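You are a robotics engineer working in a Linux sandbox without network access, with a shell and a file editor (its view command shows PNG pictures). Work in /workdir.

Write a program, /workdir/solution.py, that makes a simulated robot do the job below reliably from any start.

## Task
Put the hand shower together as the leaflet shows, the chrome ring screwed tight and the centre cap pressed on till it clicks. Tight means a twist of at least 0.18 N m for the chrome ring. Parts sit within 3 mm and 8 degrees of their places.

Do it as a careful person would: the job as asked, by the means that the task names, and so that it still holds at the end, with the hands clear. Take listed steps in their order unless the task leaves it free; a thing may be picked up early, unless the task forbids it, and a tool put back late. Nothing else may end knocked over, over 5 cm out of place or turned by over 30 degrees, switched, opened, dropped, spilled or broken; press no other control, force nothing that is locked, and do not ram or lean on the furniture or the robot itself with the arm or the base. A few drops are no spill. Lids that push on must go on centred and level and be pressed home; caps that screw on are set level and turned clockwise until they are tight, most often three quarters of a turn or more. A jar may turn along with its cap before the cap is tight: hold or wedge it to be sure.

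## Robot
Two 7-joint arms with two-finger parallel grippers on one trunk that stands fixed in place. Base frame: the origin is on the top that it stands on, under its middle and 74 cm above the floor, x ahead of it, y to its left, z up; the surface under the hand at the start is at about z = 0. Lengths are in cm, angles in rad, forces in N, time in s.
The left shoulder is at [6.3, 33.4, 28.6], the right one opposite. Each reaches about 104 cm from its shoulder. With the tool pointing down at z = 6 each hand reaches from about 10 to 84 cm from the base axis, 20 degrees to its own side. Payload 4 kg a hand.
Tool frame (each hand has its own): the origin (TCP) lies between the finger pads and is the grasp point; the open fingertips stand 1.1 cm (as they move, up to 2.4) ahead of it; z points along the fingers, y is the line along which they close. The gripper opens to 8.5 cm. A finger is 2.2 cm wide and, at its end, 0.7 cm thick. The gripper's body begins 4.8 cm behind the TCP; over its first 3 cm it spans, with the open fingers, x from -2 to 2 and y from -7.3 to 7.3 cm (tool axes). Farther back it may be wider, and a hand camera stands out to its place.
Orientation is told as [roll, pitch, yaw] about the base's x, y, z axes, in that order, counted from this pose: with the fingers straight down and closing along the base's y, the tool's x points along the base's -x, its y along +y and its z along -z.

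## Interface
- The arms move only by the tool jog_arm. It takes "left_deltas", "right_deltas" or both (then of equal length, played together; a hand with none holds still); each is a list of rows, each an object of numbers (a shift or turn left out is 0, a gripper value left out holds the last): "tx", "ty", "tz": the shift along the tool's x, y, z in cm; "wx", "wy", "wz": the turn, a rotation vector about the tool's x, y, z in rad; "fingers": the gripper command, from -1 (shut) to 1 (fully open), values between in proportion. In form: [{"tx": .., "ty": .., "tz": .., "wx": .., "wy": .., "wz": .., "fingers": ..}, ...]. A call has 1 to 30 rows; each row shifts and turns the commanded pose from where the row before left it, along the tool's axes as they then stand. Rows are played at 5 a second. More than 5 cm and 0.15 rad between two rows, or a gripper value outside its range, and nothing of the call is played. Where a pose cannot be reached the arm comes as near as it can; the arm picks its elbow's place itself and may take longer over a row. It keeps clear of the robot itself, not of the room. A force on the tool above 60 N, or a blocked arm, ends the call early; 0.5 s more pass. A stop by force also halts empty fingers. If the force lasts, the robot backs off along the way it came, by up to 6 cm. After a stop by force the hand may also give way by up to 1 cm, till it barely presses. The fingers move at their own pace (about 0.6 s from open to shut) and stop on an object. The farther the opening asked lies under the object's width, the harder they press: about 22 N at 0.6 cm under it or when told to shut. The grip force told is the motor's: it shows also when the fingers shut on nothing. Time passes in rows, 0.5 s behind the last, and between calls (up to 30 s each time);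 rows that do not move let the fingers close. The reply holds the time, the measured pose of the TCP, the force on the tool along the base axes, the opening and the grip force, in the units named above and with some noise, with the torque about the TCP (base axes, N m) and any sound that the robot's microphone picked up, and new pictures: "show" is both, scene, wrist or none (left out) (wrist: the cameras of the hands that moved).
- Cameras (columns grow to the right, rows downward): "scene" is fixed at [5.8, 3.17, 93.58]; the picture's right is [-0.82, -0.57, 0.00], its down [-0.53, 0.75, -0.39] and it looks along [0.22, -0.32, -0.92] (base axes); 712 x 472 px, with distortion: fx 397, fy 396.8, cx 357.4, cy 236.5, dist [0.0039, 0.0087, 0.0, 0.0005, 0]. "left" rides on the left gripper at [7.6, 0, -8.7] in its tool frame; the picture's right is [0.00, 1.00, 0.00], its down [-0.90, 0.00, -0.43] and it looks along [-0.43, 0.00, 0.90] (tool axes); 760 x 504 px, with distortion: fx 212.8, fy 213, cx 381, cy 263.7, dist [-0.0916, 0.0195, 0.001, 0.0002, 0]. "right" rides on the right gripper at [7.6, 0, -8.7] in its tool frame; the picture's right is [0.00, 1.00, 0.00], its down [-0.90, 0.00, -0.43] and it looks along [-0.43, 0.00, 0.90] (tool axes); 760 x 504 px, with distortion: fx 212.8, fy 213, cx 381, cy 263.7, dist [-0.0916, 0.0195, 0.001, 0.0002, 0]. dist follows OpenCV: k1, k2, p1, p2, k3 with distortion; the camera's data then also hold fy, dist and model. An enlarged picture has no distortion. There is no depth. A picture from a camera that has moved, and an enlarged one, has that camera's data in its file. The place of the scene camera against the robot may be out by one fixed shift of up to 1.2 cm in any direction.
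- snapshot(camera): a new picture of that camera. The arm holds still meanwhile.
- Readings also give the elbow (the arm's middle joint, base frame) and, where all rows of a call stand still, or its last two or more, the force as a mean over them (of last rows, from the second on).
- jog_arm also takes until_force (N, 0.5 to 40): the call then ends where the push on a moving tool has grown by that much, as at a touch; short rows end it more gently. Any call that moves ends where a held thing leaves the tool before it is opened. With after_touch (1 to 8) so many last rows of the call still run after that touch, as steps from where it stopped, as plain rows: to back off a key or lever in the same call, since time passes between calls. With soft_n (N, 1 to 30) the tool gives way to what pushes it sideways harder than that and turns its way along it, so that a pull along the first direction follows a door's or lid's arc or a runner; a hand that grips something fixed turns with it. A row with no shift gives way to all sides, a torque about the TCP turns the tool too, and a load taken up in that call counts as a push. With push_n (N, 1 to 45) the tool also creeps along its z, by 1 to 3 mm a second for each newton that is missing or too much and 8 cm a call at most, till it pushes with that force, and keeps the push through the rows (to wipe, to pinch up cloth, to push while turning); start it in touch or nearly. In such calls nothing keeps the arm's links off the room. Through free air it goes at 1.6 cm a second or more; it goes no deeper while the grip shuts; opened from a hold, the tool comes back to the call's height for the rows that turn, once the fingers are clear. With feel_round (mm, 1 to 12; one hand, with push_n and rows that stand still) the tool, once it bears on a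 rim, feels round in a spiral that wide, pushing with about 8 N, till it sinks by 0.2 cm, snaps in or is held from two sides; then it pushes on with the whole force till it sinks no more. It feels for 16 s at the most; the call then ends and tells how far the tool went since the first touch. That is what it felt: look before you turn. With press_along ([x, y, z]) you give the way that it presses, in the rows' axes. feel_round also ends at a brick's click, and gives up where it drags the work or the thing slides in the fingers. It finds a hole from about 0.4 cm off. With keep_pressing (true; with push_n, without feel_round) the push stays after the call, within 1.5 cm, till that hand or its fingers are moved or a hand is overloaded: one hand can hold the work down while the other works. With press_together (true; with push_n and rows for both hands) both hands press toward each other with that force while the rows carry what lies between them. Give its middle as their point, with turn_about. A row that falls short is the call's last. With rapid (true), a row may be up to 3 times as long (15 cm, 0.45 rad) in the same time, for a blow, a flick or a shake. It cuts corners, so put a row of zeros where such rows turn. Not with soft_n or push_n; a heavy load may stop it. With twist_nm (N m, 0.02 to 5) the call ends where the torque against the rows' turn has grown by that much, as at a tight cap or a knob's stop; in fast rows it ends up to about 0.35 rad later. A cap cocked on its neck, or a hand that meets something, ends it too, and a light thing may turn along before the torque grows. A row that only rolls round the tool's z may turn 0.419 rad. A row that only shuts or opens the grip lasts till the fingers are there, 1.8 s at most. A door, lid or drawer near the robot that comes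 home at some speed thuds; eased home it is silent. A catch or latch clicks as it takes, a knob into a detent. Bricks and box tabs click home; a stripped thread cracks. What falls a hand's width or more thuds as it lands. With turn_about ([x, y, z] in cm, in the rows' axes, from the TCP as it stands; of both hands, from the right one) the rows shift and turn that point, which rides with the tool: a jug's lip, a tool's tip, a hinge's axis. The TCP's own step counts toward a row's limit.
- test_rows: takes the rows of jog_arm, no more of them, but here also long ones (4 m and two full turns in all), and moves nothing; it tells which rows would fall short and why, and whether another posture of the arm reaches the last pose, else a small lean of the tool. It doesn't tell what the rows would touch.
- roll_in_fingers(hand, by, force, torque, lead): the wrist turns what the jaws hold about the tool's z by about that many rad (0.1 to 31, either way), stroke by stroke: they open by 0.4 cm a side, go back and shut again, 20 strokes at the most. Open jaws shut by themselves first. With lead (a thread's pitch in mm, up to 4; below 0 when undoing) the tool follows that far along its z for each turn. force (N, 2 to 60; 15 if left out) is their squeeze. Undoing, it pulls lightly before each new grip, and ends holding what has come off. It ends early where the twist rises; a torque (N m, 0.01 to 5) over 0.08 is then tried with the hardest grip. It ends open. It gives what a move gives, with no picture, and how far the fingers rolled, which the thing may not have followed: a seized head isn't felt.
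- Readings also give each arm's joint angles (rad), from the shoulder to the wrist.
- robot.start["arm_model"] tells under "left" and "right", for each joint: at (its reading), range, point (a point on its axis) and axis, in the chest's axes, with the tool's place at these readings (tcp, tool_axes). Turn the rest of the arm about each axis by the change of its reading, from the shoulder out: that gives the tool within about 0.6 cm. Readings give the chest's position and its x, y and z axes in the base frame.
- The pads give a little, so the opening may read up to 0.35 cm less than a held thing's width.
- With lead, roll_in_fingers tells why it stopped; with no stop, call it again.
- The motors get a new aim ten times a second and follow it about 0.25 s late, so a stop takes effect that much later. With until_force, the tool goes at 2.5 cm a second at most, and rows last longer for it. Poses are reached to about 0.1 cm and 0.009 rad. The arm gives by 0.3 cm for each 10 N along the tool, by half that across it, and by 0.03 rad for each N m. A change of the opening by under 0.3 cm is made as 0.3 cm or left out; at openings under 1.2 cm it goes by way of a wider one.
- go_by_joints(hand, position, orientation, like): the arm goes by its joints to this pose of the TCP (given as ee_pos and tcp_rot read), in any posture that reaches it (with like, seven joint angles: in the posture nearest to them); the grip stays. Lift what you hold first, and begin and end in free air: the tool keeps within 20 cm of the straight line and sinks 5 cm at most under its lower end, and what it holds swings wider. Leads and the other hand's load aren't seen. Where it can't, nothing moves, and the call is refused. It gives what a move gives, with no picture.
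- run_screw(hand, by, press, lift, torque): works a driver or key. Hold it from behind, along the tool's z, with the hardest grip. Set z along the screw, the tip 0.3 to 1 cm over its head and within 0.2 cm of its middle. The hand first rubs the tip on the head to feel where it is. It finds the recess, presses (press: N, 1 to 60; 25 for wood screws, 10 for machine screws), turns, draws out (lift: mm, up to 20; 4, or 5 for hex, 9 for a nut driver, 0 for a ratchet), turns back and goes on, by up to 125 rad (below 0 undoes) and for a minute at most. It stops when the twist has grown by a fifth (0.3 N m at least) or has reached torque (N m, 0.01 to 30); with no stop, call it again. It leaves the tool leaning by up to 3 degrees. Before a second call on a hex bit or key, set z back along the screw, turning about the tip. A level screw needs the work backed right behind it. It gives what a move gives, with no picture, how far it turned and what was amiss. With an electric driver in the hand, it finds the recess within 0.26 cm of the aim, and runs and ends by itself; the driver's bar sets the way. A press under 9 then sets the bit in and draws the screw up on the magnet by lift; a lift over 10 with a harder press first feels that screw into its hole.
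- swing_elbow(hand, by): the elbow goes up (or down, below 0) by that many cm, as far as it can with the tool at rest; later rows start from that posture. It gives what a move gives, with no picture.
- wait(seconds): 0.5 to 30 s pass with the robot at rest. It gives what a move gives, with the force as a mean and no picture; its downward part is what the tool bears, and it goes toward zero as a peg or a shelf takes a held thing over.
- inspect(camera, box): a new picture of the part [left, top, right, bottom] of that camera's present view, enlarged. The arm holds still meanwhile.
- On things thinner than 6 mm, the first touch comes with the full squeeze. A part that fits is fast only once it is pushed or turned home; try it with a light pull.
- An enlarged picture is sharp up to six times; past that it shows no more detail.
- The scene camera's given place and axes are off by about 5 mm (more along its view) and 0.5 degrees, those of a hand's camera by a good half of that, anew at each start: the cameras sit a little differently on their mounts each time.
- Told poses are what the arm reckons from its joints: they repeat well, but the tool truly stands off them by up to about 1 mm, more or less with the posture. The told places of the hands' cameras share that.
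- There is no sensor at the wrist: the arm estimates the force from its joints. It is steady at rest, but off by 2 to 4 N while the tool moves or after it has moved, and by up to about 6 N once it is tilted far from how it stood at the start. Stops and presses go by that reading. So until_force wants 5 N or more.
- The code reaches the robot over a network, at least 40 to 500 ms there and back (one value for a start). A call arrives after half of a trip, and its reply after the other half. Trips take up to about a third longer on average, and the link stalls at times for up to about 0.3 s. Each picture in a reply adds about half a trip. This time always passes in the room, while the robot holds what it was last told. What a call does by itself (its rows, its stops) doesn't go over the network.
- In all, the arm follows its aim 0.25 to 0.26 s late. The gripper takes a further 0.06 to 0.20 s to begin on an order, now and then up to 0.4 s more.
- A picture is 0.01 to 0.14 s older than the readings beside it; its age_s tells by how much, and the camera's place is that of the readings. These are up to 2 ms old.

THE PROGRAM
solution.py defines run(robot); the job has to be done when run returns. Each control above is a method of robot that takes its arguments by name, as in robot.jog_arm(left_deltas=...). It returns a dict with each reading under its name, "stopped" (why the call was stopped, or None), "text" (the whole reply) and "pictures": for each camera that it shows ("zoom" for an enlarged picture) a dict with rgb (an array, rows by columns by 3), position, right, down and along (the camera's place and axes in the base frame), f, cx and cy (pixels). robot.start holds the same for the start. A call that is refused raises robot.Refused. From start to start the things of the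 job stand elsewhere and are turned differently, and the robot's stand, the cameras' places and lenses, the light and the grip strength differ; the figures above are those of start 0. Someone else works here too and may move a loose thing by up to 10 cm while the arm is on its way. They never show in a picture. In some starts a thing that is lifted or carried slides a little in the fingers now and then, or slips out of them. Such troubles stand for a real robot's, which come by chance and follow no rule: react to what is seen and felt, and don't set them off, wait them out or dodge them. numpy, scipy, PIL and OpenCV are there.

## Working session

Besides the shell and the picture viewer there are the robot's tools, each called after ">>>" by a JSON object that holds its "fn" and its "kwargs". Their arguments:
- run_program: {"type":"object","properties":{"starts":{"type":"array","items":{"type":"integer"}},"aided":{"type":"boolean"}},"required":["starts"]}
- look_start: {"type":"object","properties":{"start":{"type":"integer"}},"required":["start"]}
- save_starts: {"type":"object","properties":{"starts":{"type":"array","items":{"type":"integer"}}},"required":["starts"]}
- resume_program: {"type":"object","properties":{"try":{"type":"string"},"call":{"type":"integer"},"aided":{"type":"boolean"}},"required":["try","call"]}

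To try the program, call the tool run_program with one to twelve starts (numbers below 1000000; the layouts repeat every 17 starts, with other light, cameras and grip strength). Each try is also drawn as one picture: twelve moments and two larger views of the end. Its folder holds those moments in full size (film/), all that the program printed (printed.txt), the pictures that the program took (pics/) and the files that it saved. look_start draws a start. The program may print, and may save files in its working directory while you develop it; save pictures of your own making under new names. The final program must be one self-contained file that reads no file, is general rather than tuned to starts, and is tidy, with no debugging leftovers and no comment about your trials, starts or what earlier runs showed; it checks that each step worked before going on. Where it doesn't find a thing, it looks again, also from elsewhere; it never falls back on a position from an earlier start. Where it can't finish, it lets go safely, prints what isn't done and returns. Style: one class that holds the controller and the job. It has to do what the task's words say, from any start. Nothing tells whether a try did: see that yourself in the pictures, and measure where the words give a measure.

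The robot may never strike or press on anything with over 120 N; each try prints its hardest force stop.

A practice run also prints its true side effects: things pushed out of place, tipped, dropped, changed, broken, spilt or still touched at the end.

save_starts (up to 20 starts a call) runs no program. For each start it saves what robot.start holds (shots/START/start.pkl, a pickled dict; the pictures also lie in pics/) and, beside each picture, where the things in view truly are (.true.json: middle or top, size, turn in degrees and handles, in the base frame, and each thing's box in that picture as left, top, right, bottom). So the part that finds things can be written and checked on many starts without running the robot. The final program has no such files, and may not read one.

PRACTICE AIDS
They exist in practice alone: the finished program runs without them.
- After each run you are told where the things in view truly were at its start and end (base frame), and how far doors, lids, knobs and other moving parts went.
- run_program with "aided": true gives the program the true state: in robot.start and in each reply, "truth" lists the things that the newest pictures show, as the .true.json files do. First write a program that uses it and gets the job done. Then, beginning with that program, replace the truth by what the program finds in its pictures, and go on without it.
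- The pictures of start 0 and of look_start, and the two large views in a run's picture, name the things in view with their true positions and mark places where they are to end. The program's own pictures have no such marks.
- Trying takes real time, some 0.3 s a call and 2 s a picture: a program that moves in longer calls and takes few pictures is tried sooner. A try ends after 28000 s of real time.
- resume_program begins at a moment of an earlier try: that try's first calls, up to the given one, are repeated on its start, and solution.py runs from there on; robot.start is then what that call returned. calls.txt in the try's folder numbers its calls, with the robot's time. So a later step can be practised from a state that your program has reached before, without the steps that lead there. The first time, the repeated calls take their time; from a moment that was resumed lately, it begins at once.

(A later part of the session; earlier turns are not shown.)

```bash
cd /workdir; sed -n 420,830p main.py
```

```text
    def mind_elbow(self, hand, poses):
        """The elbow drifts aside as the hand turns. Raises it again if it has drifted far or toward the wall,
        and returns how many of the poses can be played before it needs another look."""
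        planned = self.body(hand, np.vstack([self.aim[hand], poses[:12]]))[0][:, ELBOW]
        room, elbow = self.room_distance(planned), np.array(self.state[hand + '_elbow'], float)
        drift = room[0] - self.room_distance(elbow)
        if length(elbow - planned[0]) > 6 or drift > 1 and room[:6].min() - drift < 18:
            self.straighten(hand)
            drift = room[0] - self.room_distance(np.array(self.state[hand + '_elbow'], float))
        safe = room[1:] - drift - np.arange(len(room) - 1) > 11
        return max(np.append(safe, False).argmin(), 2)

    def straighten(self, hand):
        """Brings the arm back to the posture that the plans count on: elbow up, no twist in either link."""
        pose, shoulder = self.aim[hand], self.shoulder[hand]
        bearable = np.pi if pose[2] > 15 else 0.05 * pose[2]  # more twist would swing the hand near the table
        if abs(self.state[hand + '_joint angles'][2]) > min(bearable, 0.6):
            self.state.update(self.robot.swing_elbow(hand=hand, by=30))
        if 0.08 < abs(self.state[hand + '_joint angles'][2]) < bearable and abs(pose[4]) < 0.65:
            wrist, elbow = self.body(hand, pose[None])[0][0, [WRIST, ELBOW]]
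            azimuth = bearing(wrist - shoulder)
            tilts = [np.arctan2(link @ unit(azimuth), link[2]) for link in (elbow - shoulder, wrist - elbow)]
            like = [-SIDE[hand] * azimuth, tilts[0], 0, tilts[1] - tilts[0], 0, np.pi - tilts[1],
                    SIDE[hand] * (azimuth - pose[3])]
            with suppress(self.robot.Refused):
                self.state.update(self.robot.go_by_joints(hand=hand, position=self.state[hand + '_ee_pos'],
                                                          orientation=self.state[hand + '_tcp_rot'],
                                                          like=[float(angle) for angle in like]))
                self.resync(hand, turned=True)

    def parking(self, hand, keep_off):
        """Poses in which an idle arm is out of the way, one for each direction from its shoulder, best first."""
        outward = np.arange(-0.6, 1.7, 0.25)
        turn, far, height, heading = grid(outward, (30, 38, 47), (14, 22, 32), (-1.5, 0, 1.5)).T
        spots = self.shoulder[hand] + far[:, None] * unit(SIDE[hand] * turn)
        poses = np.column_stack([spots[:, :2], height, SIDE[hand] * turn + heading, 0 * turn])
        cost = risk((self.clearance(hand, poses, other=keep_off) - 2) / 2) + 2 * abs(turn - 0.4)
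        cost += 0.05 * far + (0.5 if self.held[hand] else -0.05) * height
        cost += 0.2 * abs(poses[:, 3] - self.aim[hand][3]) + self.random.random(len(poses))
        order = np.argsort(cost)
        return poses[order[np.sort(np.unique(turn[order], return_index=True)[1])]]

    # ------------------------------------------------------------------ seeing

    @staticmethod
    def view(picture):
        return SimpleNamespace(rgb=picture['rgb'], position=np.array(picture['position'], float),
                               axes=np.column_stack([picture['right'], picture['down'], picture['along']]),
                               focal=np.array([picture['f'], picture.get('fy', picture['f'])]),
                               middle=np.array([picture['cx'], picture['cy']]), dist=picture.get('dist', [0] * 5))

    @staticmethod
    def corrected(view, error):
        return SimpleNamespace(**{**vars(view), 'position': view.position + view.axes @ error[:3],
                                  'axes': view.axes @ Rotation.from_rotvec(error[3:6]).as_matrix()})

    @staticmethod
    def project(view, points):
        """Pixels of points; far outside the picture for those the camera faces away from."""
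        rays = (points - view.position) @ view.axes
        flat = rays[..., :2] / np.maximum(rays[..., 2:], 1e-3)
        square = (flat ** 2).sum(-1, keepdims=True)
        bent = flat * (1 + view.dist[0] * square + view.dist[1] * square ** 2)
        return np.where(square < 9, view.middle + view.focal * bent, -1e4)

    @staticmethod
    def unproject(view, pixels, height):
        """The points at that height behind pixels of an enlarged picture."""
        rays = np.append((pixels - view.middle) / view.focal, np.ones_like(pixels[..., :1]), -1) @ view.axes.T
        return view.position + rays * ((height - view.position[2]) / rays[..., 2])[..., None]

    def sample(self, view, image, points, border=cv2.BORDER_REPLICATE):
        pixels = self.project(view, points).astype(np.float32)
        return cv2.remap(image, pixels[..., 0], pixels[..., 1], cv2.INTER_LINEAR, borderMode=border)

    def from_above(self, view, image, middle, half, cell, border=cv2.BORDER_REPLICATE):
        """The level plane through `middle` as a map with rows along x, and the points of that map."""
        steps = np.arange(-round(half / cell), round(half / cell) + 1) * cell
        points = (grid(steps, steps, [0]) + middle[:3]).reshape(len(steps), len(steps), 3)
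        blur = 0.4 * cell * view.focal[0] / length(middle[:3] - view.position)
        return self.sample(view, cv2.GaussianBlur(image, None, max(blur, 0.7)), points, border), points

    @staticmethod
    def tones(view):
        return np.log(view.rgb.astype(np.float32) + 12)

    @staticmethod
    def colours(view):
        """Masks of the colours that tell the parts, the leaflet and the table apart."""
        rgb = cv2.GaussianBlur(view.rgb.astype(np.float32), None, 1.0) + 4
        light, red, yellow = np.log(rgb.mean(-1)), np.log(rgb[..., 0] / rgb[..., 1]), np.log(rgb[..., 1] / rgb[..., 2])
        dark = (red + yellow < 0.28) & (light < 4.9) | (light < 3.2)
        return {'wood': (red > 0.1) & (yellow > 0.05) & (red + yellow > 0.28) & (light > 3.2),
                'white': (abs(red) + abs(yellow) < 0.24) & (light > 4.75),
                'dark': dark,
                'black': dark & (light < np.median(light) - 0.35),
                'grey': abs(red) + abs(yellow) < 0.28,
                'blue': (red < -0.08) & (yellow < -0.08),
                'green': (red < -0.1) & (yellow > 0.08),
                'red': (red - yellow > 0.35) & (light > 3.2),
                'orange': rgb @ [2, -1, -1] > 1.4 * np.median(rgb @ [2, -1, -1]) + 18}

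    def shoot(self, hand, box):
        """An enlarged picture, with the tool's position and axes at that moment."""
        view = self.view(self.robot.inspect(camera=hand, box=[int(side) for side in box])['pictures']['zoom'])
        axes = view.axes @ self.mount[hand][1].T
        view.tool = view.position - axes @ self.mount[hand][0], axes
        return self.corrected(view, self.camera_error.get(hand, np.zeros(6)))

    def close_up(self, hand, point, radius):
        """An enlarged picture of all that lies within the radius of a point."""
        position, axes = self.measured(hand)
        camera = self.view(self.robot.start['pictures'][hand])
        camera.position, camera.axes = position + axes @ self.mount[hand][0], axes @ self.mount[hand][1]
        pixels = self.project(camera, point[:3] + radius * unit(np.arange(12) * np.pi / 6))
        size = np.array(camera.rgb.shape[1::-1])
        half = np.minimum(np.maximum(np.ptp(pixels, axis=0) / 2 + 4, size / 12), size / 2)
        middle = np.clip((pixels.max(0) + pixels.min(0)) / 2, half, size - half)
        return self.shoot(hand, [*middle - half, *middle + half])

    @staticmethod
    def rim_points(view, part, middle):
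        """Points on a part's round edges from the middle of its top, and the way across each edge."""
        points, normals, sight = [], [], view.position - middle[:3]
        for radius, depth in part.rims:
            across = unit(np.linspace(0, 2 * np.pi, int(40 + 25 * radius), endpoint=False))
            if depth > 0.5:
                across = across[across @ unit(bearing(sight)) > 0.3]
            spread = part.bulge * abs(across @ sight - radius) / sight[2] * (1 if radius >= part.radius else -1)
            points.append((radius + spread[:, None]) * across - [0, 0, depth])
            normals.append(across)
        return np.concatenate(points), np.concatenate(normals)

    def edge_field(self, view, image, middle, half, cell):
        """A map of the level plane: the doubled direction of its edges as numbers of a size up to 1, and its points."""
        flat, points = self.from_above(view, image, middle, half, cell)
        slope_x, slope_y = np.gradient(cv2.GaussianBlur(flat, None, 1.0), axis=(0, 1))
        field = ((slope_x + 1j * slope_y) ** 2).sum(2)
        return field / (abs(field) + (0.016 + 0.2 * cell) ** 2), points

    def likeness(self, view, image, part, middle, search, cell):
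        """For the points around `middle`: how much the edges there run like the part's rims (up to 1)."""
        offsets, normals = self.rim_points(view, part, middle)
        offsets = self.unproject(view, self.project(view, middle + offsets), middle[2]) - middle
        ways = np.exp(2j * bearing(normals))
        if cell > 0.1:  # from afar the wheel's vanes show better than its hub
            offsets = np.concatenate([offsets, *(distance * normals for distance in part.vanes)])
            ways = np.concatenate([ways, *(-ways for _ in part.vanes)])
        margin = int(abs(offsets).max() / cell) + 2
        field, points = self.edge_field(view, image, middle, search + margin * cell, cell)
        stencil = np.zeros((2 * margin + 1,) * 2, np.complex64)
        np.add.at(stencil, tuple(np.rint(offsets[:, :2] / cell).astype(int).T + margin), ways)
        score = sum(cv2.matchTemplate(np.float32(half(field)), np.float32(half(stencil)), cv2.TM_CCORR)
                    for half in (np.real, np.imag))
        return score / len(offsets), points[margin:-margin, margin:-margin]

    def match(self, view, image, part, guess, search):
        """Where within `search` of the guess the part fits best, and how well."""
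        cell = max(0.02, (search + part.radius) / 130, 0.7 * length(guess - view.position) / view.focal[0])
        score, points = self.likeness(view, image, part, guess, search, min(cell, 0.1))
        return points[np.unravel_index(score.argmax(), score.shape)], score.max()

    def refine(self, view, image, part, middle):
        """Fits the part's rims to the edges next to them."""
        image = cv2.GaussianBlur(image, None, 1.0)
        pixel = length(middle - view.position) / view.focal[0]
        offsets, normals = self.rim_points(view, part, middle)
        for window in (0.06 + 1.5 * pixel, 0.03 + 1.5 * pixel):
            steps = np.linspace(-window, window, 41)
            lines = (middle + offsets)[:, None] + normals[:, None] * steps[:, None]
            slope = length(np.gradient(cv2.GaussianBlur(self.sample(view, image, lines), (9, 1), 0), axis=1))
            peak, strength = slope.argmax(1), slope.max(1) * pixel / (steps[1] - steps[0])
            weight = np.minimum(strength / 0.04, 1) * (peak > 2) * (peak < 38)
            edges = self.project(view, lines[np.arange(len(lines)), peak])

            flat = self.unproject(view, edges, middle[2] + offsets[:, 2])[:, :2]
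            fit = least_squares(lambda centre: weight * (length(flat - centre) - length(offsets[:, :2])),
                                middle[:2], loss='soft_l1', f_scale=pixel / 2)
            middle = np.append(fit.x, middle[2])
        return middle

    def marks_turn(self, view, image, part, middle):
        """Which way the part's spots point, or None if they do not show."""
        turns = np.radians(np.arange(360.0))
        contrast, scale = np.zeros(360), view.focal[0] / length(middle - view.position)
        for distance, count, size in part.marks:
            soft = cv2.GaussianBlur(image, None, max(0.5 * size * scale, 0.5))
            circle = self.sample(view, soft, middle + distance * unit(turns[None]))[0]
            odd = (circle - np.median(circle, 0)) @ ([1, 0, -0.1] if part.name == WHEEL else [-1 / 3] * 3)
            for spot in range(count):
                contrast += np.roll(odd, -round(360 * spot / count)) / count / len(part.marks)
        return turns[contrast.argmax()] if contrast.max() > 0.08 else None

    def measure(self, view, part, guess, search, least=0.45, strict=False):
        """The place of a part near the guess and at its height. None if it fits worse than `least`, or
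        if `strict` and its colour or its marks do not show or its hollow does."""
        image = self.tones(view)
        middle, score = self.match(view, image, part, guess[:3], search)
        if score < least:
            return None
        middle = self.refine(view, image, part, middle)
        turn = self.marks_turn(view, image, part, middle) if part.marks else guess[3]
        if strict and (turn is None or self.shows_colour(view, part, middle) < 0.15):
            return None
        if strict and part.hollow:
            underside = describe(part.name, part.radius, part.height, None, [(part.hollow, 0)])
            if self.match(view, image, underside, middle, 0.15)[1] > 0.6:
                return None
        if turn is not None and part.name == DISC:
            hole = self.measure(view, HOLE, np.append(middle + HOLE_OFFSET * unit(turn), 0), 0.5)
            turn = turn if hole is None else bearing(hole[:3] - middle)
        return np.append(middle, guess[3] if turn is None else guess[3] + wrap(turn - guess[3], part.period))

    def on_or_off_rack(self, view, part, guess, search):
        """The guess at the height that fits the picture best."""
        if part.name not in (SEAL, PLATE):
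            return guess
        tries = [self.unproject(view, self.project(view, guess[:3]), part.height + z) for z in (RACK_TOP, 0)]
        on, off = (self.match(view, self.tones(view), part, point, search)[1] for point in tries)
        return np.append(tries[int(off > on + 0.03)], guess[3])

    def shows_colour(self, view, part, place):
        """The share of a part's top that has its colour."""
        points = place[:3] + part.radius * np.linspace(0.3, 0.9, 8)[:, None, None] * unit(np.arange(48) * np.pi / 24)
        return self.sample(view, np.float32(self.colours(view)[part.colour]), points).mean() if part.colour else 1

    def lies_flat(self, views, part, guess, search):
        """The place of a part if all the views show it top up, level, and at the height of the guess."""
        seen = [self.measure(view, part, guess, search, 0.38 if part.vanes else 0.5, True) for view in views]
        if any(place is None for place in seen) or np.ptp(seen, axis=0)[:2].max() > 0.25:
            return None
        return np.append(np.mean(seen, 0)[:3], seen[-1][3])

    def silhouette(self, view, part, poses):
        """For each pose of a part (centre, axis): pixels on its edges, and the way out of the part at each, as long
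        as the piece of edge that the view would show. Last, for each: 1 if the edge runs across that way,
        -1 if it runs along it."""
        circle, front = np.arange(24) * np.pi / 12, np.linspace(-1.3, 1.3, 11)
        outline, sided = max(part.vanes or [part.radius]), part.name in (RING, CAP)
        edges = [grid([radius], circle, [0.5 - depth / part.height], [0], [1], [sided])
                 for radius, depth in part.rims if depth < 0.5]
        edges += [grid([outline, part.hollow] if sided else [], circle, [0.5], [0], [1], [-1]),
                  grid(part.vanes, circle, [0.5], [0], [-1], [0]),
                  grid([outline], front, [-0.5], [0], [not part.vanes], [0]),
                  grid([part.width / 2 if part.vanes else outline], [-1.57, 1.57], front[::2] / 4, [1], [1], [0])]
        edges += [grid([outline], front, [end * (0.5 - depth / part.height)], [0], [1], [end])
                  for depth in part.grooves for end in (1, -1)]
        radius, angle, level, upright, run, end = np.vstack(edges).T[..., None]
        centre, sight = poses[:, None, :3], view.position - poses[:, None, :3]
        facing = np.sign((sight * poses[:, None, 3:]).sum(-1, keepdims=True))
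        axis = poses[:, None, 3:] * facing
        aside = normalised(np.cross(axis, sight))
        out = np.cos(angle) * np.cross(aside, axis) + np.sin(angle) * aside
        points = centre + radius * out + level * part.height * axis
        along = np.where(upright, 0.55 * part.height * axis, radius * np.cross(axis, out)) * (end * facing >= 0)
        pixels = self.project(view, points)
        across = (self.project(view, points + 0.02 * along) - pixels) @ [1j, -1]
        outer = radius[:, 0] > (part.hollow or min(part.rims)[0])
        outward = (pixels - self.project(view, centre)) @ [1, 1j] * np.where(outer, 1, -1)
        return pixels, across * np.sign((across * outward.conj()).real), run[:, 0]

    def oddness(self, part, poses):
        """How unlikely a fallen part is to rest in these poses (centre, axis): inside the table, the leaflet or a
        known part, or hovering or leaning with nothing near to hold it."""
        known, things = np.array([self.outline(name)[0] for name in self.place]), self.obstacles()
        level, gap = abs(poses[:, 5]), poses[:, 2] - extent(part, poses[:, 5])
        taken = ((length(poses[:, None, :2] - known[:, :2]) < 0.5) & (poses[:, 2:3] < known[:, 3] - 0.2)).any(1)
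        impossible = taken & (level > 0.95) | (gap < -0.5) | (self.room_distance(poses[:, :3]) < max(part.radius, 2.5))
        alone = (length(poses[:, None, :2] - things[:, :2]) - things[:, 2]).min(1) > part.radius + 1
        return impossible + 0.3 * (alone & ((gap > 0.5) | (level > 0.22) & (level < 0.96)))

    def pose_in_space(self, views, part, guess, eye):
        """How well a part that lies anyhow, on the line from the eye to the guess, fits the views, its centre
        and its axis. Random poses are bred against less and less blurred maps of the edges and of its tint."""
        cell, maps = 0.035, []
        for view in views:
            shrink = min(length(guess - view.position) / view.focal[0] / cell, 1)
            image = np.dstack([self.tones(view), self.colours(view)[part.tint]])
            image = cv2.resize(image, None, None, shrink, shrink, cv2.INTER_AREA)
            down, right = np.gradient(cv2.GaussianBlur(image, None, 1.0), axis=(0, 1))
            field = ((right + 1j * down) ** 2)[..., :3].sum(2)
            field = np.dstack([field.real, field.imag]) / (abs(field)[..., None] + 0.0005)
            field -= cv2.GaussianBlur(field, None, 1.2 / cell)  # takes out the grain of the wood
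            maps.append((shrink, np.float32(np.dstack([field, right[..., 3], down[..., 3]]))))
        poses = self.random.normal(size=(14000, 6)) * [0.5 + 0.3 * part.radius, 0.5 + 0.3 * part.radius, 0, 1, 1, 1]
        heights = extent(part, normalised(poses[:, 3:])[:, 2:]) + 7 * self.random.random((len(poses), 1)) ** 3
        poses[:, :3] += guess + (heights - guess[2]) * (eye - guess) / (eye - guess)[2]
        for blur in np.geomspace(0.26 * np.sqrt(part.radius), 0.03, 13) / cell:
            poses[:, 3:] = normalised(poses[:, 3:])
            score = -self.oddness(part, poses)
            for view, (shrink, image) in zip(views, maps):
                pixels, across, run = self.silhouette(view, part, poses)
                found = cv2.remap(cv2.GaussianBlur(image, None, blur), np.float32((pixels + 0.5) * shrink - 0.5),
                                  None, cv2.INTER_LINEAR)
                way = np.exp(-1j * np.angle(across))
                edge = (found[..., :2] @ [1, 1j] * way ** 2).real * np.hypot(1, blur / 2)
                tint = -(found[..., 2:] @ [1, 1j] * way).real * np.hypot(1, blur) * 2.5
                score += np.average(np.minimum(run * edge, 1) + tint, 1, abs(across) + 1e-9) / len(views)
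            ranked = poses[np.argsort(-score)]
            ways = np.rint(1.4 * ranked[:, 3:]) @ [9, 3, 1]  # the best of every way of lying stay in the race
            best = np.vstack([ranked[:50], *(ranked[ways == way][:5] for way in np.unique(ways))])
            change = self.random.standard_t(2, (10 * len(best), 6)) * 0.6 * blur * cell / np.repeat([1, part.radius], 3)
            poses = np.vstack([best, best * [1, 1, 1, -1, -1, -1], np.tile(best, (10, 1)) + change])
        return score.max(), best[0, :3], best[0, 3:]

    def top_end(self, views, part, centre, axis):
        """The axis, pointed out of the part's top. Of parts with nozzles, the views that face an end tell which it is."""
        if part.name in REVERSIBLE:
            return axis * np.copysign(1, axis[2])
        if not part.marks:
            return axis
        facing = np.array([normalised(view.position - centre) @ axis for view in views])
        facing, axis = (each * np.sign(facing[abs(facing).argmax()]) for each in (facing, axis))
        frame = Rotation.align_vectors([axis], [[0, 0, 1]])[0].as_matrix()
        turned = [SimpleNamespace(**{**vars(view), 'position': (view.position - centre) @ frame, 'axes': frame.T @ view.axes})
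                  for view, share in zip(views, facing) if share > 0.8 * facing.max()]
        tops = [self.measure(view, part, np.array([0, 0, part.height / 2, 0]), 0.4, 0.55, True) for view in turned]
        return -axis if any(top is None for top in tops) else axis

    def hidden(self, view, point):
        """Whether the leaflet, the wall or the robot itself is in the way of the view."""
        sight = np.linspace(point, view.position, 30)[:, None]
        trunk = self.obstacles(self.place)[:5]
        arms = np.vstack([self.body(hand, self.aim[hand][None])[0][0, WRIST + 1:] for hand in SIDE])
        return (self.room_distance(sight).min() < 0.5 or length(sight - arms).min() < 6
                or np.any((length(sight[..., :2] - trunk[:, :2]) < trunk[:, 2] + 1) & (sight[..., 2] < trunk[:, 3])))

    def candidates(self, view, part, least, fallen=False):
        """A few spots that look like a part in shape and colour, best first.
        A part that has fallen may lie on other things."""
        cell, height = 0.125, part.height + RACK_TOP * (part.name in (SEAL, PLATE))
        middle = self.unproject(view, np.array(view.rgb.shape[1::-1]) / 2, height)
        search = 0.9 * length(middle - view.position)
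        score, points = self.likeness(view, self.tones(view), part, middle, search, cell)
        if fallen or part.colour:
            mask = np.float32(self.colours(view)[part.tint if fallen else part.colour])
            size = int(1.6 * part.radius / cell) | 1
            share = cv2.blur(self.sample(view, mask, points, cv2.BORDER_CONSTANT), (size, size))
            score += 0.7 * share / (share + 0.06) - 0.5 if fallen else 0.4 * np.minimum(2 * share, 1) - 0.4
        score[np.min([length(points - shoulder * [1, 1, 0]) for shoulder in self.shoulder.values()], 0) > 95] = 0
        for name, place in self.place.items():
            if not (fallen and name == HANDLE):
                spot = self.unproject(view, self.project(view, place[:3]), height)
                score[length(points - spot) < (1.5 if fallen else PARTS[name].radius)] = 0
        found = []
        for _ in range(25):
            point = points[np.unravel_index(score.argmax(), score.shape)]
            if score.max() < least or len(found) == 3 + fallen:
                break
            score[length(points - point) < 2 + fallen * part.radius / 2] = 0
            if not self.hidden(view, point):
                found.append(np.append(point, 0))
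        return found

    def shaft_turn(self, view, head):
        """The handle's turn, from its shaft: a band of lengthwise edges with wood on both sides. None if there is none."""
        cell, reach, turns = 0.125, 20, np.radians(np.arange(0, 360, 0.5))
        field, points = self.edge_field(view, self.tones(view), np.array([*head[:2], 1.25]), reach, cell)
        wood = self.sample(view, np.float32(self.colours(view)['wood']), points)

        def band(image, *aside):
            offsets = grid(-np.arange(5, 17.5, 0.5), np.linspace(*aside, 9)) @ [1, 1j] * np.exp(1j * turns)[:, None]
            return image[tuple(np.rint((half(offsets) + reach) / cell).astype(int) for half in (np.real, np.imag))].mean(1)

        edges = -(band(field, -1.3, 1.3) * np.exp(-2j * turns)).real
        score = edges * (1 - band(wood, -1.3, 1.3)) * np.sqrt(0.2 + band(wood, -3.2, -1.3) * band(wood, 1.3, 3.2))
        return turns[score.argmax()] if score.max() > 0.15 else None

    def scan(self, hand, names, least):
        """Looks for parts in what the hand's camera sees from where it is."""
        view = self.shoot(hand, CLEAR_VIEW)
        for name in names:
            part = self.top if name == HANDLE else PARTS[name]
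            for guess in self.candidates(view, part, least - 0.42):
                close = self.close_up(hand, guess, part.radius + 2)
                place = self.measure(close, part, self.on_or_off_rack(close, part, guess, 1.5), 1.5, least, True)
                if place is not None:
                    self.place[name] = place
                    break
        if HANDLE in names and HANDLE in self.place:
            self.note_handle(self.place.pop(HANDLE))

    def note_handle(self, head):
        """Takes the spot for the handle's place if a shaft leads away from it."""
        turn = self.shaft_turn(self.shoot(self.overlook(head), CLEAR_VIEW), head)
        if turn is not None:
            self.place[HANDLE] = np.array([*head[:2], PARTS[HANDLE].height, turn])

    def overlook(self, spot, distance=38, slant=0.0, unlike=()):
        """Brings a free hand's camera to look at a spot on the table, that much from aside, and returns that hand.
        It keeps away from where the views `unlike` were taken."""
        choices, stands = [], grid(np.arange(12) * np.pi / 6, (0, 0.3, 0.6), (-slant, slant))
        for hand in [hand for hand in SIDE if not self.held[hand]]:
            sight = self.mount[hand][0] + distance * (stands[:, 2:] * [0, 1, 0] + [-0.09, 0, 1])
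            poses = self.unwound(hand, holding(np.array([*spot[:2], 0, 0]), np.hstack([sight, stands[:, :2]])))
            eyes = poses[:, :3] + tool_axes(poses) @ self.mount[hand][0]
            cost = risk(self.clearance(hand, poses, OPEN) - 1) + (5 + 60 * slant) * poses[:, 4]
            cost += 0.03 * length((poses - self.aim[hand])[:, :3]) + 0.5 * abs(poses[:, 3] - self.aim[hand][3])
            cost += self.random.random(len(poses)) + sum(20 * np.exp(-length(eyes - view.position) / 8) for view in unlike)
            choices.append((cost.min(), hand, poses[cost.argmin()]))
        cost, hand, pose = min(choices, key=lambda choice: choice[0])
        if slant and cost > 80:
            raise RuntimeError('there is no room for a close look')
        self.travel(hand, pose)
        if self.state[hand + '_width'] < OPEN - 0.5:
            self.set_fingers(hand, OPEN)
        return hand

    def survey_spots(self):
        return [spot for spot in SURVEY_SPOTS if np.append(spot, 0) @ unit(self.wall[1]) < self.wall[0] - 12]
```

```bash
cd /workdir; sed -n 830,1170p main.py
```

```text
    def find(self, names, near=()):
        """Looks for parts that lie flat, around the spots `near`, then all over the table, twice."""
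        before = {name: self.place.pop(name) for name in names if name in self.place}
        try:
            for least, spot in [(least, spot) for least in (0.74, 0.6) for spot in (*near, *self.survey_spots())]:
                missing = [name for name in names if name not in self.place]
                if missing:
                    self.scan(self.overlook(spot), missing, least)
            if not all(name in self.place for name in names):
                raise RuntimeError('not found: ' + ', '.join(name for name in names if name not in self.place))
        finally:
            self.place = {**before, **self.place}

    def find_handle(self):
        self.find([HANDLE], [self.place.get(HANDLE, self.trail)])

    def seek(self, name, near):
        """Looks for a lost part around the spots `near`, then all over the table.
        Returns its centre and its axis, however it lies, and close views of it."""
        part, fits, examined = PARTS[name], [], []
        for spot in (*near, *self.survey_spots()):
            wide = self.shoot(self.overlook(spot), CLEAR_VIEW)
            for guess in self.candidates(wide, part, 0.22, fallen=True):
                middle, views = np.array([*guess[:2], 2.5]), []
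                with suppress(RuntimeError):
                    while len(views) < 3 and all(length(middle - other) > 1 for other in examined):
                        views.append(self.close_up(self.overlook(middle, 22, 0.45, views), middle, 7))
                examined.append(middle)
                for _ in range(3 * (len(views) > 1)):
                    fits.append((*self.pose_in_space(views, part, guess[:3], wide.position), views))
                    if fits[-1][0] > part.sure:
                        return fits[-1][1:]
        level = [fit for fit in fits if fit[0] > 0.7 * part.sure and abs(fit[2][2]) > 0.97
                 and all(length(fit[1][:2] - place[:2]) > 1.5 for place in self.place.values())]
        if not level:
            raise RuntimeError(f'not found: {name}')
        return max(level, key=lambda fit: fit[0])[1:]

    def map_room(self, views):
        """Finds the leaflet and the wall, both as pale against the wooden table."""
        cell, reach, levels = 0.5, 110, (0, 3, 6, 9, 12)
        maps = []
        for view in views:
            masks = self.colours(view)
            image = np.float32(np.dstack([masks['white'], masks['wood'], ~masks['wood']]))
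            maps.append([self.from_above(view, image, np.array([0, 0, z]), reach, cell, cv2.BORDER_CONSTANT)[0]
                         for z in levels])
        maps = np.array(maps)

        def contrast(level, pale, wood, layer=0):
            a, b = (np.rint((np.clip(p[..., :2], -reach, reach) + reach) / cell).astype(int) for p in (pale, wood))
            return (maps[:, level, a[..., 0], a[..., 1], layer] * maps[:, level, b[..., 0], b[..., 1], 1]).sum(0).mean(-1)

        def leaflet_score(poses, gap):
            foot, back, side = poses[:, None] * [1, 1, 0], unit(poses[:, 2:]), unit(poses[:, 2:] + np.pi / 2)
            bottom = foot + np.linspace(-1, 1, 14)[:, None] * (LEAFLET_HALF_WIDTH - gap) * side
            score = 4 * contrast(0, bottom + gap * back, bottom - gap * back)
            outward = np.array([[1], [-1]]) * side
            for level, z in list(enumerate(levels))[1:]:
                edge = foot + z / np.tan(LEAFLET_SLOPE) * back + LEAFLET_HALF_WIDTH * outward
                score += contrast(level, edge - gap * outward, edge + gap * outward)
            return score / 8

        poses = grid(np.arange(20, 80, 2.0), np.arange(-50, 51, 2.0), np.arange(-2.1, 2.11, 0.1))
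        best = poses[leaflet_score(poses, 2.5).argmax()]
        poses = best + grid(np.arange(-3, 3.1, 0.3), np.arange(-3, 3.1, 0.3), np.arange(-0.12, 0.121, 0.02))
        score = leaflet_score(poses, 1.5) + leaflet_score(poses, 0.6)
        x, y, away = poses[score.argmax()]
        self.leaflet = np.array([x, y, 0]), away

        walls = grid(np.arange(30, 110, 0.5), away + np.arange(-0.2, 0.21, 0.01))
        back, side = unit(walls[:, 1:]), unit(walls[:, 1:] + np.pi / 2)
        behind = walls[:, 0] - back[:, 0] @ self.leaflet[0] - LEAFLET_HALF_WIDTH * abs(np.sin(walls[:, 1] - away))
        room = walls[:, 0] - np.max([back[:, 0] @ shoulder for shoulder in self.shoulder.values()], 0)
        possible = (behind > LEAFLET_DEPTH - 1) & (behind < LEAFLET_DEPTH + 12) & (room > 10)
        line = walls[:, :1, None] * back + np.arange(-100, 101, 2.0)[:, None] * side
        edge = sum(contrast(0, line + gap * back, line - gap * back, 2) for gap in (0.5, 1.5, 4)) / 3
        self.wall = walls[(2 * possible + edge - 0.001 * behind - 0.002 * np.minimum(room, 20)).argmax()]
        return score.max()

    def survey(self):
        """Finds the leaflet, the wall and all parts."""
        for hand in SIDE:  # the fingers may begin astride the leaflet's top edge
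            if self.aim[hand][2] < LEAFLET_HEIGHT + 6:
                self.lift(hand, LEAFLET_HEIGHT + 7 - self.aim[hand][2])
        views = [self.view(picture) for picture in self.robot.start['pictures'].values()]
        for spot in SURVEY_SPOTS:
            if self.map_room(views) > 2.7:
                break
            hand = self.overlook(spot)
            views.append(self.view(self.robot.snapshot(camera=hand)['pictures'][hand]))
        self.find(SEARCH_ORDER)
        self.rack = [self.place[name][:2] for name in (SEAL, PLATE) if self.place[name][2] > RACK_TOP]

    def calibrate(self, hand):
        """Finds how the hand's camera truly sits, from pictures of one large part from several sides."""
        def stations(name):
            back, height, turn = np.array([(*stand, turn) for turn in np.arange(-2.4, 2.5, 0.6)
                                           for stand in ((0, 4), (7.6, 9), (3, 18))]).T
            heading = bearing(self.place[name][:3] - self.shoulder[hand]) + turn
            poses = np.column_stack([self.place[name][:3] - back[:, None] * unit(heading), heading, 0 * heading])
            poses[:, 2] = np.maximum(poses[:, 2] + height, 5.5)
            free = (self.clearance(hand, poses, OPEN) > 1).reshape(-1, 3).all(1)
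            poses = poses.reshape(-1, 3, 5)[free]
            return poses[np.linspace(0, len(poses) - 1, 3).astype(int)] if len(poses) else poses

        targets = {name: stations(name) for name in (DISC, CHAMBER, PLATE)}
        name = max(targets, key=lambda name: np.ptp(targets[name][..., 3]) if len(targets[name]) else -1)
        poses = [pose for index, group in enumerate(targets[name]) for pose in group[::1 if index % 2 else -1]]
        self.camera_error[hand], views = np.zeros(6), []
        for pose in poses:
            self.travel(hand, pose)
            views.append(self.close_up(hand, self.place[name], 3.8))
        self.lift(hand, 3)

        def misfit(values):
            points = [self.unproject(self.corrected(view, values), pixel, place[2]) for view, pixel in sightings]
            return np.append((np.array(points)[:, :2] - values[6:]) / 0.03, values[:6] / ([0.3] * 3 + [0.005] * 3))

        place, error = self.place[name].copy(), np.zeros(6)
        for spare in (len(views) // 2, 1):
            seen = [self.measure(self.corrected(view, error), PARTS[name], place, 1.4) for view in views]
            sightings = [(view, self.project(self.corrected(view, error), spot[:3]))
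                         for view, spot in zip(views, seen) if spot is not None]
            if len(sightings) < max(len(views) - spare, 3):
                break
            fit = least_squares(misfit, np.append(error, place[:2]))
            error, place[:2] = fit.x[:6], fit.x[6:]
            if spare == 1 and abs(fit.fun).max() < 5:
                self.camera_error[hand], self.place[name] = error, place
                return
        self.find([name], [place])
        raise RuntimeError(f'the pictures of the {hand} camera do not agree')

    # ------------------------------------------------------- choosing how to hold

    @staticmethod
    def grips(name, along=(7.5, 9.5, 11.5), leans=np.arange(-3, 6) * 0.15):
        """All ways to take a part; the handle is taken that far along its shaft."""
        part = PARTS[name]
        headings = {HANDLE: np.arange(2) * np.pi, WHEEL: (np.arange(8) + 0.5) * np.pi / 4}
        offsets = {HANDLE: along, SEAL: (-2.6, 2.6)}
        heading, lean, offset = grid(headings.get(name, np.arange(24) * np.pi / 12), leans,
                                     offsets.get(name, [0])).T
        cos, sin = np.cos(lean), np.sin(lean)
        ahead = offset * np.cos(heading) * (name == HANDLE) - sin
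        up = part.height - part.bite - 1.1 * abs(sin)
        return np.column_stack([ahead * cos + up * sin, offset * (name == SEAL),
                                ahead * sin - up * cos + fingertip(part.width), heading, lean])

    @staticmethod
    def seats(name, handle):
        """The places on the head where a part may end."""
        part = PARTS[name]
        x, y, _ = handle[:3] + (name == STRAINER) * HOLE_OFFSET * unit(handle[3])
        return grid([x], [y], [part.seat + part.height], handle[3] + np.arange(0, 2 * np.pi - 0.01, part.period))

    def looking_down(self, hand, poses, head):
        """The poses raised and shifted so that the camera is right over the head."""
        poses = raised(poses, HOVER)
        poses[..., :2] = (head[:3] - tool_axes(poses) @ self.mount[hand][0])[..., :2]
        return poses

    def effort(self, hand, name, poses, head=None, width=None):
        """How awkward each of the poses is for taking or leaving a part; with `head`, the poses are over it."""
        shape, poses = poses.shape[:-1], self.unwound(hand, poses.reshape(-1, 5))
        needed = [poses, raised(poses, HOVER)] + ([] if head is None else [self.looking_down(hand, poses, head)])
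        skip = (name,) if head is None else (name, HANDLE)
        opening = min((width or PARTS[name].width) + FINGER_PLAY, OPEN)
        cost = risk(np.min([self.clearance(hand, each, opening, skip) for each in needed], 0))
        cost += 0.2 * abs(poses[:, 3] - bearing(poses[:, :3] - self.shoulder[hand]))
        if head is not None:
            cost += 200 * (abs(poses[:, 4]) > 0.16) + 200 * (name == STRAINER) * abs(np.sin(poses[:, 3] - head[3]))
        return cost.reshape(shape)

    def cheapest(self, name, poses, awkward, grips, goals, head=None, width=None):
        """The best way to take a part at one of the poses and leave it at one of the goals, in the grip that goes
        with that pose: its cost, the hand, the index of the pose, and the goal."""
        choices, way = [], 0.02 * length((goals[:, :2] - poses[:, :2].mean(0)))[:, None]
        for hand in SIDE:
            cost = self.effort(hand, name, poses, None, width) + awkward + 0.02 * length((poses - self.aim[hand])[:, :3])
            best = np.argsort(cost + 200 * (head is not None) * (abs(grips[:, 4]) > 0.16))[:24]
            cost = cost[best] + self.effort(hand, name, holding(goals[:, None], grips[best]), head, width) + way
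            goal, index = np.unravel_index(cost.argmin(), cost.shape)
            choices.append((cost.min(), hand, best[index], goals[goal]))
        return min(choices, key=lambda choice: choice[0])

    def plan(self, name, goals, head=None):
        """The cost, hand, grip and goal of the best way to bring a part that lies flat to one of the goals."""
        grips = self.grips(name)
        awkward = (20 if name in (SEAL, PLATE) else 10) * abs(grips[:, 4]) + 2 * (grips[:, 4] != 0)
        awkward += (name == HANDLE) * (length(grips[:, :3]) - 7.5) / 2
        cost, hand, index, goal = self.cheapest(name, holding(self.place[name], grips), awkward, grips, goals, head)
        return cost, hand, grips[index], goal

    def rescue_plan(self, name, centre, axis, resolve):
        """The cost, hand, pose, opening, grip and goal of the best way to take a part that lies askew and lay it on
        the table. It is best taken across a level diameter, a seal ring that does not stand on edge by its wall.
        The change of lean between taking and leaving turns its top up, or as far that way as the hand can lean,
        unless that costs more than `resolve` for want of room.
        A small part has to stick out of the fingers far enough to be stood on the table, or it falls over."""
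        part, by_wall, small = PARTS[name], name == SEAL and axis[2] > 0.35, PARTS[name].radius < 1
        heading, lean, side, ahead, sign = grid(
            bearing(axis) + np.arange(24) * np.pi / 12, np.arange(-4, 7) * 0.15, (-2.7, 2.7) if by_wall else [0],
            (-0.9, -0.5, 0, 0.5) if small else [0], (1, -1) if name in REVERSIBLE and not by_wall else [1]).T
        closing, axis = unit(heading + np.pi / 2), sign[:, None] * axis
        share = (closing * axis).sum(1)
        along = abs(share).clip(0, 1) * (not by_wall)
        widths = np.sqrt(1 - along ** 2) * (2 * part.radius if name == SEAL and not by_wall else part.width)
        widths += along * part.height
        spots = centre + side[:, None] * normalised(closing - 0.999 * share[:, None] * axis)
        poses = np.column_stack([spots, heading, lean])
        axes, tip = tool_axes(poses), fingertip(widths)
        ahead = ahead if small else -np.clip(1.8 * np.sin(lean), -0.7, 0.7)
        lowest = np.maximum(spots[:, 2] - 0.5, 0.03) + 1.1 * abs(np.sin(lean))
        depth = (lowest - spots[:, 2] + ahead * np.sin(lean)) / -np.cos(lean)
        poses[:, :3] -= ahead[:, None] * axes[..., 0] + (tip - depth)[:, None] * axes[..., 2]
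        line = (spots - poses[:, :3])[:, None] + np.linspace(-0.4, 0.4, 9)[:, None] * part.height * axis[:, None]
        line = line @ axes
        touched = ((abs(line[..., 0]) < 1.05) & (line[..., 2] < tip[:, None] - 0.08)).mean(1)

        tilt = (wrap(np.arctan2((unit(heading) * axis).sum(1), axis[:, 2]) - 1) + 1) * (along < 0.7) * (not by_wall)
        ends = np.column_stack([np.zeros((len(lean), 4)), np.clip(lean + tilt, -0.7, 1.2 if small else 1.4)])
        up = tool_axes(ends)[:, 2]
        was_up = (axes @ up[..., None])[..., 0]
        level = (was_up * axis).sum(1).clip(-1, 1)
        under = extent(part, level) - ((centre - poses[:, :3]) * was_up).sum(1)
        heights = np.max([under, 10 * ends[:, 4] - 9.6, 1.1 * abs(up[:, 0]) + tip * abs(up[:, 2])], 0)
        ends[:, :3] = (part.height - heights - 0.2)[:, None] * up

        awkward = 2 * (spots[:, 2].max() - spots[:, 2]) + 150 * along * np.sqrt(1 - along ** 2)
        awkward += 12 * lean ** 2 + 4 * ends[:, 4] ** 2 + 1000 * small * (touched < 0.4) + 5 * self.random.random(len(lean))
        askew = (40 + 80 * small) * np.maximum(np.arccos(level) - 0.1, 0) * (not by_wall) + 25 * small * (heights - under)
        awkward += np.minimum(askew - askew[awkward < 100].min(), resolve)
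        goals = self.free_places(name, 12)
        cost, hand, index, goal = self.cheapest(name, poses, awkward, ends, goals, width=widths.max())
        return cost - awkward[index], hand, self.unwound(hand, poses[index]), widths[index], ends[index], goal

    def screw_plan(self, handle):
        """The cost, the turning hand, its first and last pose in a stroke, and the other hand's grip on the shaft."""
        choices, grips = [], self.grips(HANDLE, (11, 13.5, 16))
        upright = next(grip for grip in self.grips(RING) if not grip[3:].any())
        for hand, holder in OTHER.items():
            turns = bearing(handle[:3] - self.shoulder[hand]) + np.linspace(2.7, -2.7, 19)
            sweep = holding(grid(handle[:1], handle[1:2], [PARTS[RING].seat + PARTS[RING].height], turns), upright)
            holds = self.body(holder, self.unwound(holder, holding(handle, grips)), 3)
            room = np.min([np.minimum(self.apart(self.body(hand, poses, 7.4), holds),
                                      self.clearance(hand, poses, 7.4, (HANDLE, RING))[:, None])
                           for poses in (sweep, raised(sweep, HOVER))], 0)
            hold_cost = self.effort(holder, HANDLE, holding(handle, grips)) + 2 * abs(grips[:, 4])
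            for count in (4, 7, 10):
                cost = risk(np.array([room[first:first + count + 1].min(0) for first in range(19 - count)]) - 0.5)
                cost += hold_cost + 10 / count
                first, grip = np.unravel_index(cost.argmin(), cost.shape)
                choices.append((cost.min(), hand, sweep[[first, first + count]], grips[grip]))
        return min(choices, key=lambda choice: choice[0])

    def work_cost(self, handle):
        """How awkward the job is with the handle at this place."""
        grips = self.grips(STRAINER)
        poses = holding(self.seats(STRAINER, handle)[:, None], grips[~grips[:, 3:].any(1)])
        return self.screw_plan(handle)[0] + min(self.effort(hand, STRAINER, poses, handle).min() for hand in SIDE)

    def free_places(self, name, count):
        """Places on the table that are clear of everything and in easy reach of both arms, best first."""
        turns = np.arange(12) * np.pi / 6
        places = grid(np.arange(20, 58, 4), np.arange(-24, 25, 4), [PARTS[name].height], turns[:12 if name == HANDLE else 1])
        outlines = np.array([self.outline(name, place) for place in places])
        others = self.obstacles([HANDLE] if name == HANDLE else [])
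        free = (length(outlines[:, :, None, :2] - others[:, :2]) - others[:, 2] - outlines[..., 2:3]).min((1, 2))
        free = np.minimum(free, self.room_distance(outlines[..., :3] * [1, 1, 0] + [0, 0, 8]).min(1) - 5)
        reach = np.array([length(places[:, :2] - shoulder[:2]) for shoulder in self.shoulder.values()])
        near = self.place.get(name, self.trail)[:2]
        cost = risk(free / 2 - 1) + (((reach - 47) / 15) ** 4).sum(0) + 0.02 * length(places[:, :2] - near)
        best = places[np.argsort(cost)[:count]]
        return best if name == HANDLE else np.array([place + [0, 0, 0, turn] for place in best for turn in turns])

    # ---------------------------------------------------------------- handling

    def sight(self, hand, name, place):
        """The place of a part that should lie right under the hand."""
        part = PARTS[name]
        view = self.close_up(hand, place, part.radius + 1.6)
        seen = self.measure(view, part, self.on_or_off_rack(view, part, place, 1.4), 1.4, 0.6)
        if seen is None or abs(seen[3] - place[3]) > 0.25:
            raise RuntimeError(f'the {name} is no longer where it was seen')
        return seen

    def grasp(self, hand, name, grip, expected, play):
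        """Shuts the fingers, which have to stop at the expected width, give or take the play."""
        width = self.set_fingers(hand, expected - 0.6)
        if abs(width - expected) > play:
            raise RuntimeError(f'the fingers missed the {name}')
        self.held[hand] = SimpleNamespace(name=name, width=width, grip=grip.copy(), balls=[])
        return self.held[hand]

    def take(self, hand, name, grip):
        """Goes to a part, looks at it on the way down and shuts the fingers on it."""
        part = PARTS[name]
        pose = self.unwound(hand, holding(self.place[name], grip))
        self.travel(hand, raised(pose, HOVER), [pose])
        self.set_fingers(hand, part.width + FINGER_PLAY * (1 + (name == HANDLE)))
        place = self.trail = self.place.pop(name)
        if name != HANDLE:
            place = self.sight(hand, name, place)
            pose = self.unwound(hand, holding(place, grip))
        self.move(hand, raised(pose, HOVER), raised(pose, part.height - part.bite + 0.6))
        if name != HANDLE:
            view = self.close_up(hand, place, part.radius + 0.6)
            if self.match(view, self.tones(view), part, place[:3], 0.4)[1] < 0.45:
                raise RuntimeError(f'the {name} is no longer under the fingers')
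        if self.lower(hand, pose[2] + 0.1, 0.3) > pose[2] + 0.4:
            self.stuck[hand].append(pose)
            raise RuntimeError(f'the fingers met something on the way down to the {name}')
        self.settle(hand, pose, 0.06)
        load = self.grasp(hand, name, grip, part.width, 0.3)
        position, axes = self.measured(hand)
        load.grip[[0, 2]] = ((place[:3] - position) @ axes)[[0, 2]]
        self.place[name] = place

    def pick_up(self, hand, name, grip):
        self.take(hand, name, grip)
        load, pose = self.held[hand], self.aim[hand]
        for x, y, radius, _ in self.outline(name):
            middle = np.array([x, y, self.place[name][2] - PARTS[name].height + radius / 2])
            centres = (middle + radius / 2 * unit(np.arange(6) * np.pi / 3) - pose[:3]) @ tool_axes(pose)
            load.balls += [(*centre, radius / 2) for centre in centres]
        del self.place[name]
        self.lift(hand, CARRY)

    def check_load(self, hand):
        load = self.held[hand]
        if load:
            self.trail = self.aim[hand]
            if self.state[hand + '_width'] < load.width - 0.3 or 'left the tool' in (self.state['stopped'] or ''):
                self.held[hand] = None
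                raise RuntimeError(f'the {load.name} slipped out of the fingers')

    def release(self, hand):
        load, self.held[hand] = self.held[hand], None
```

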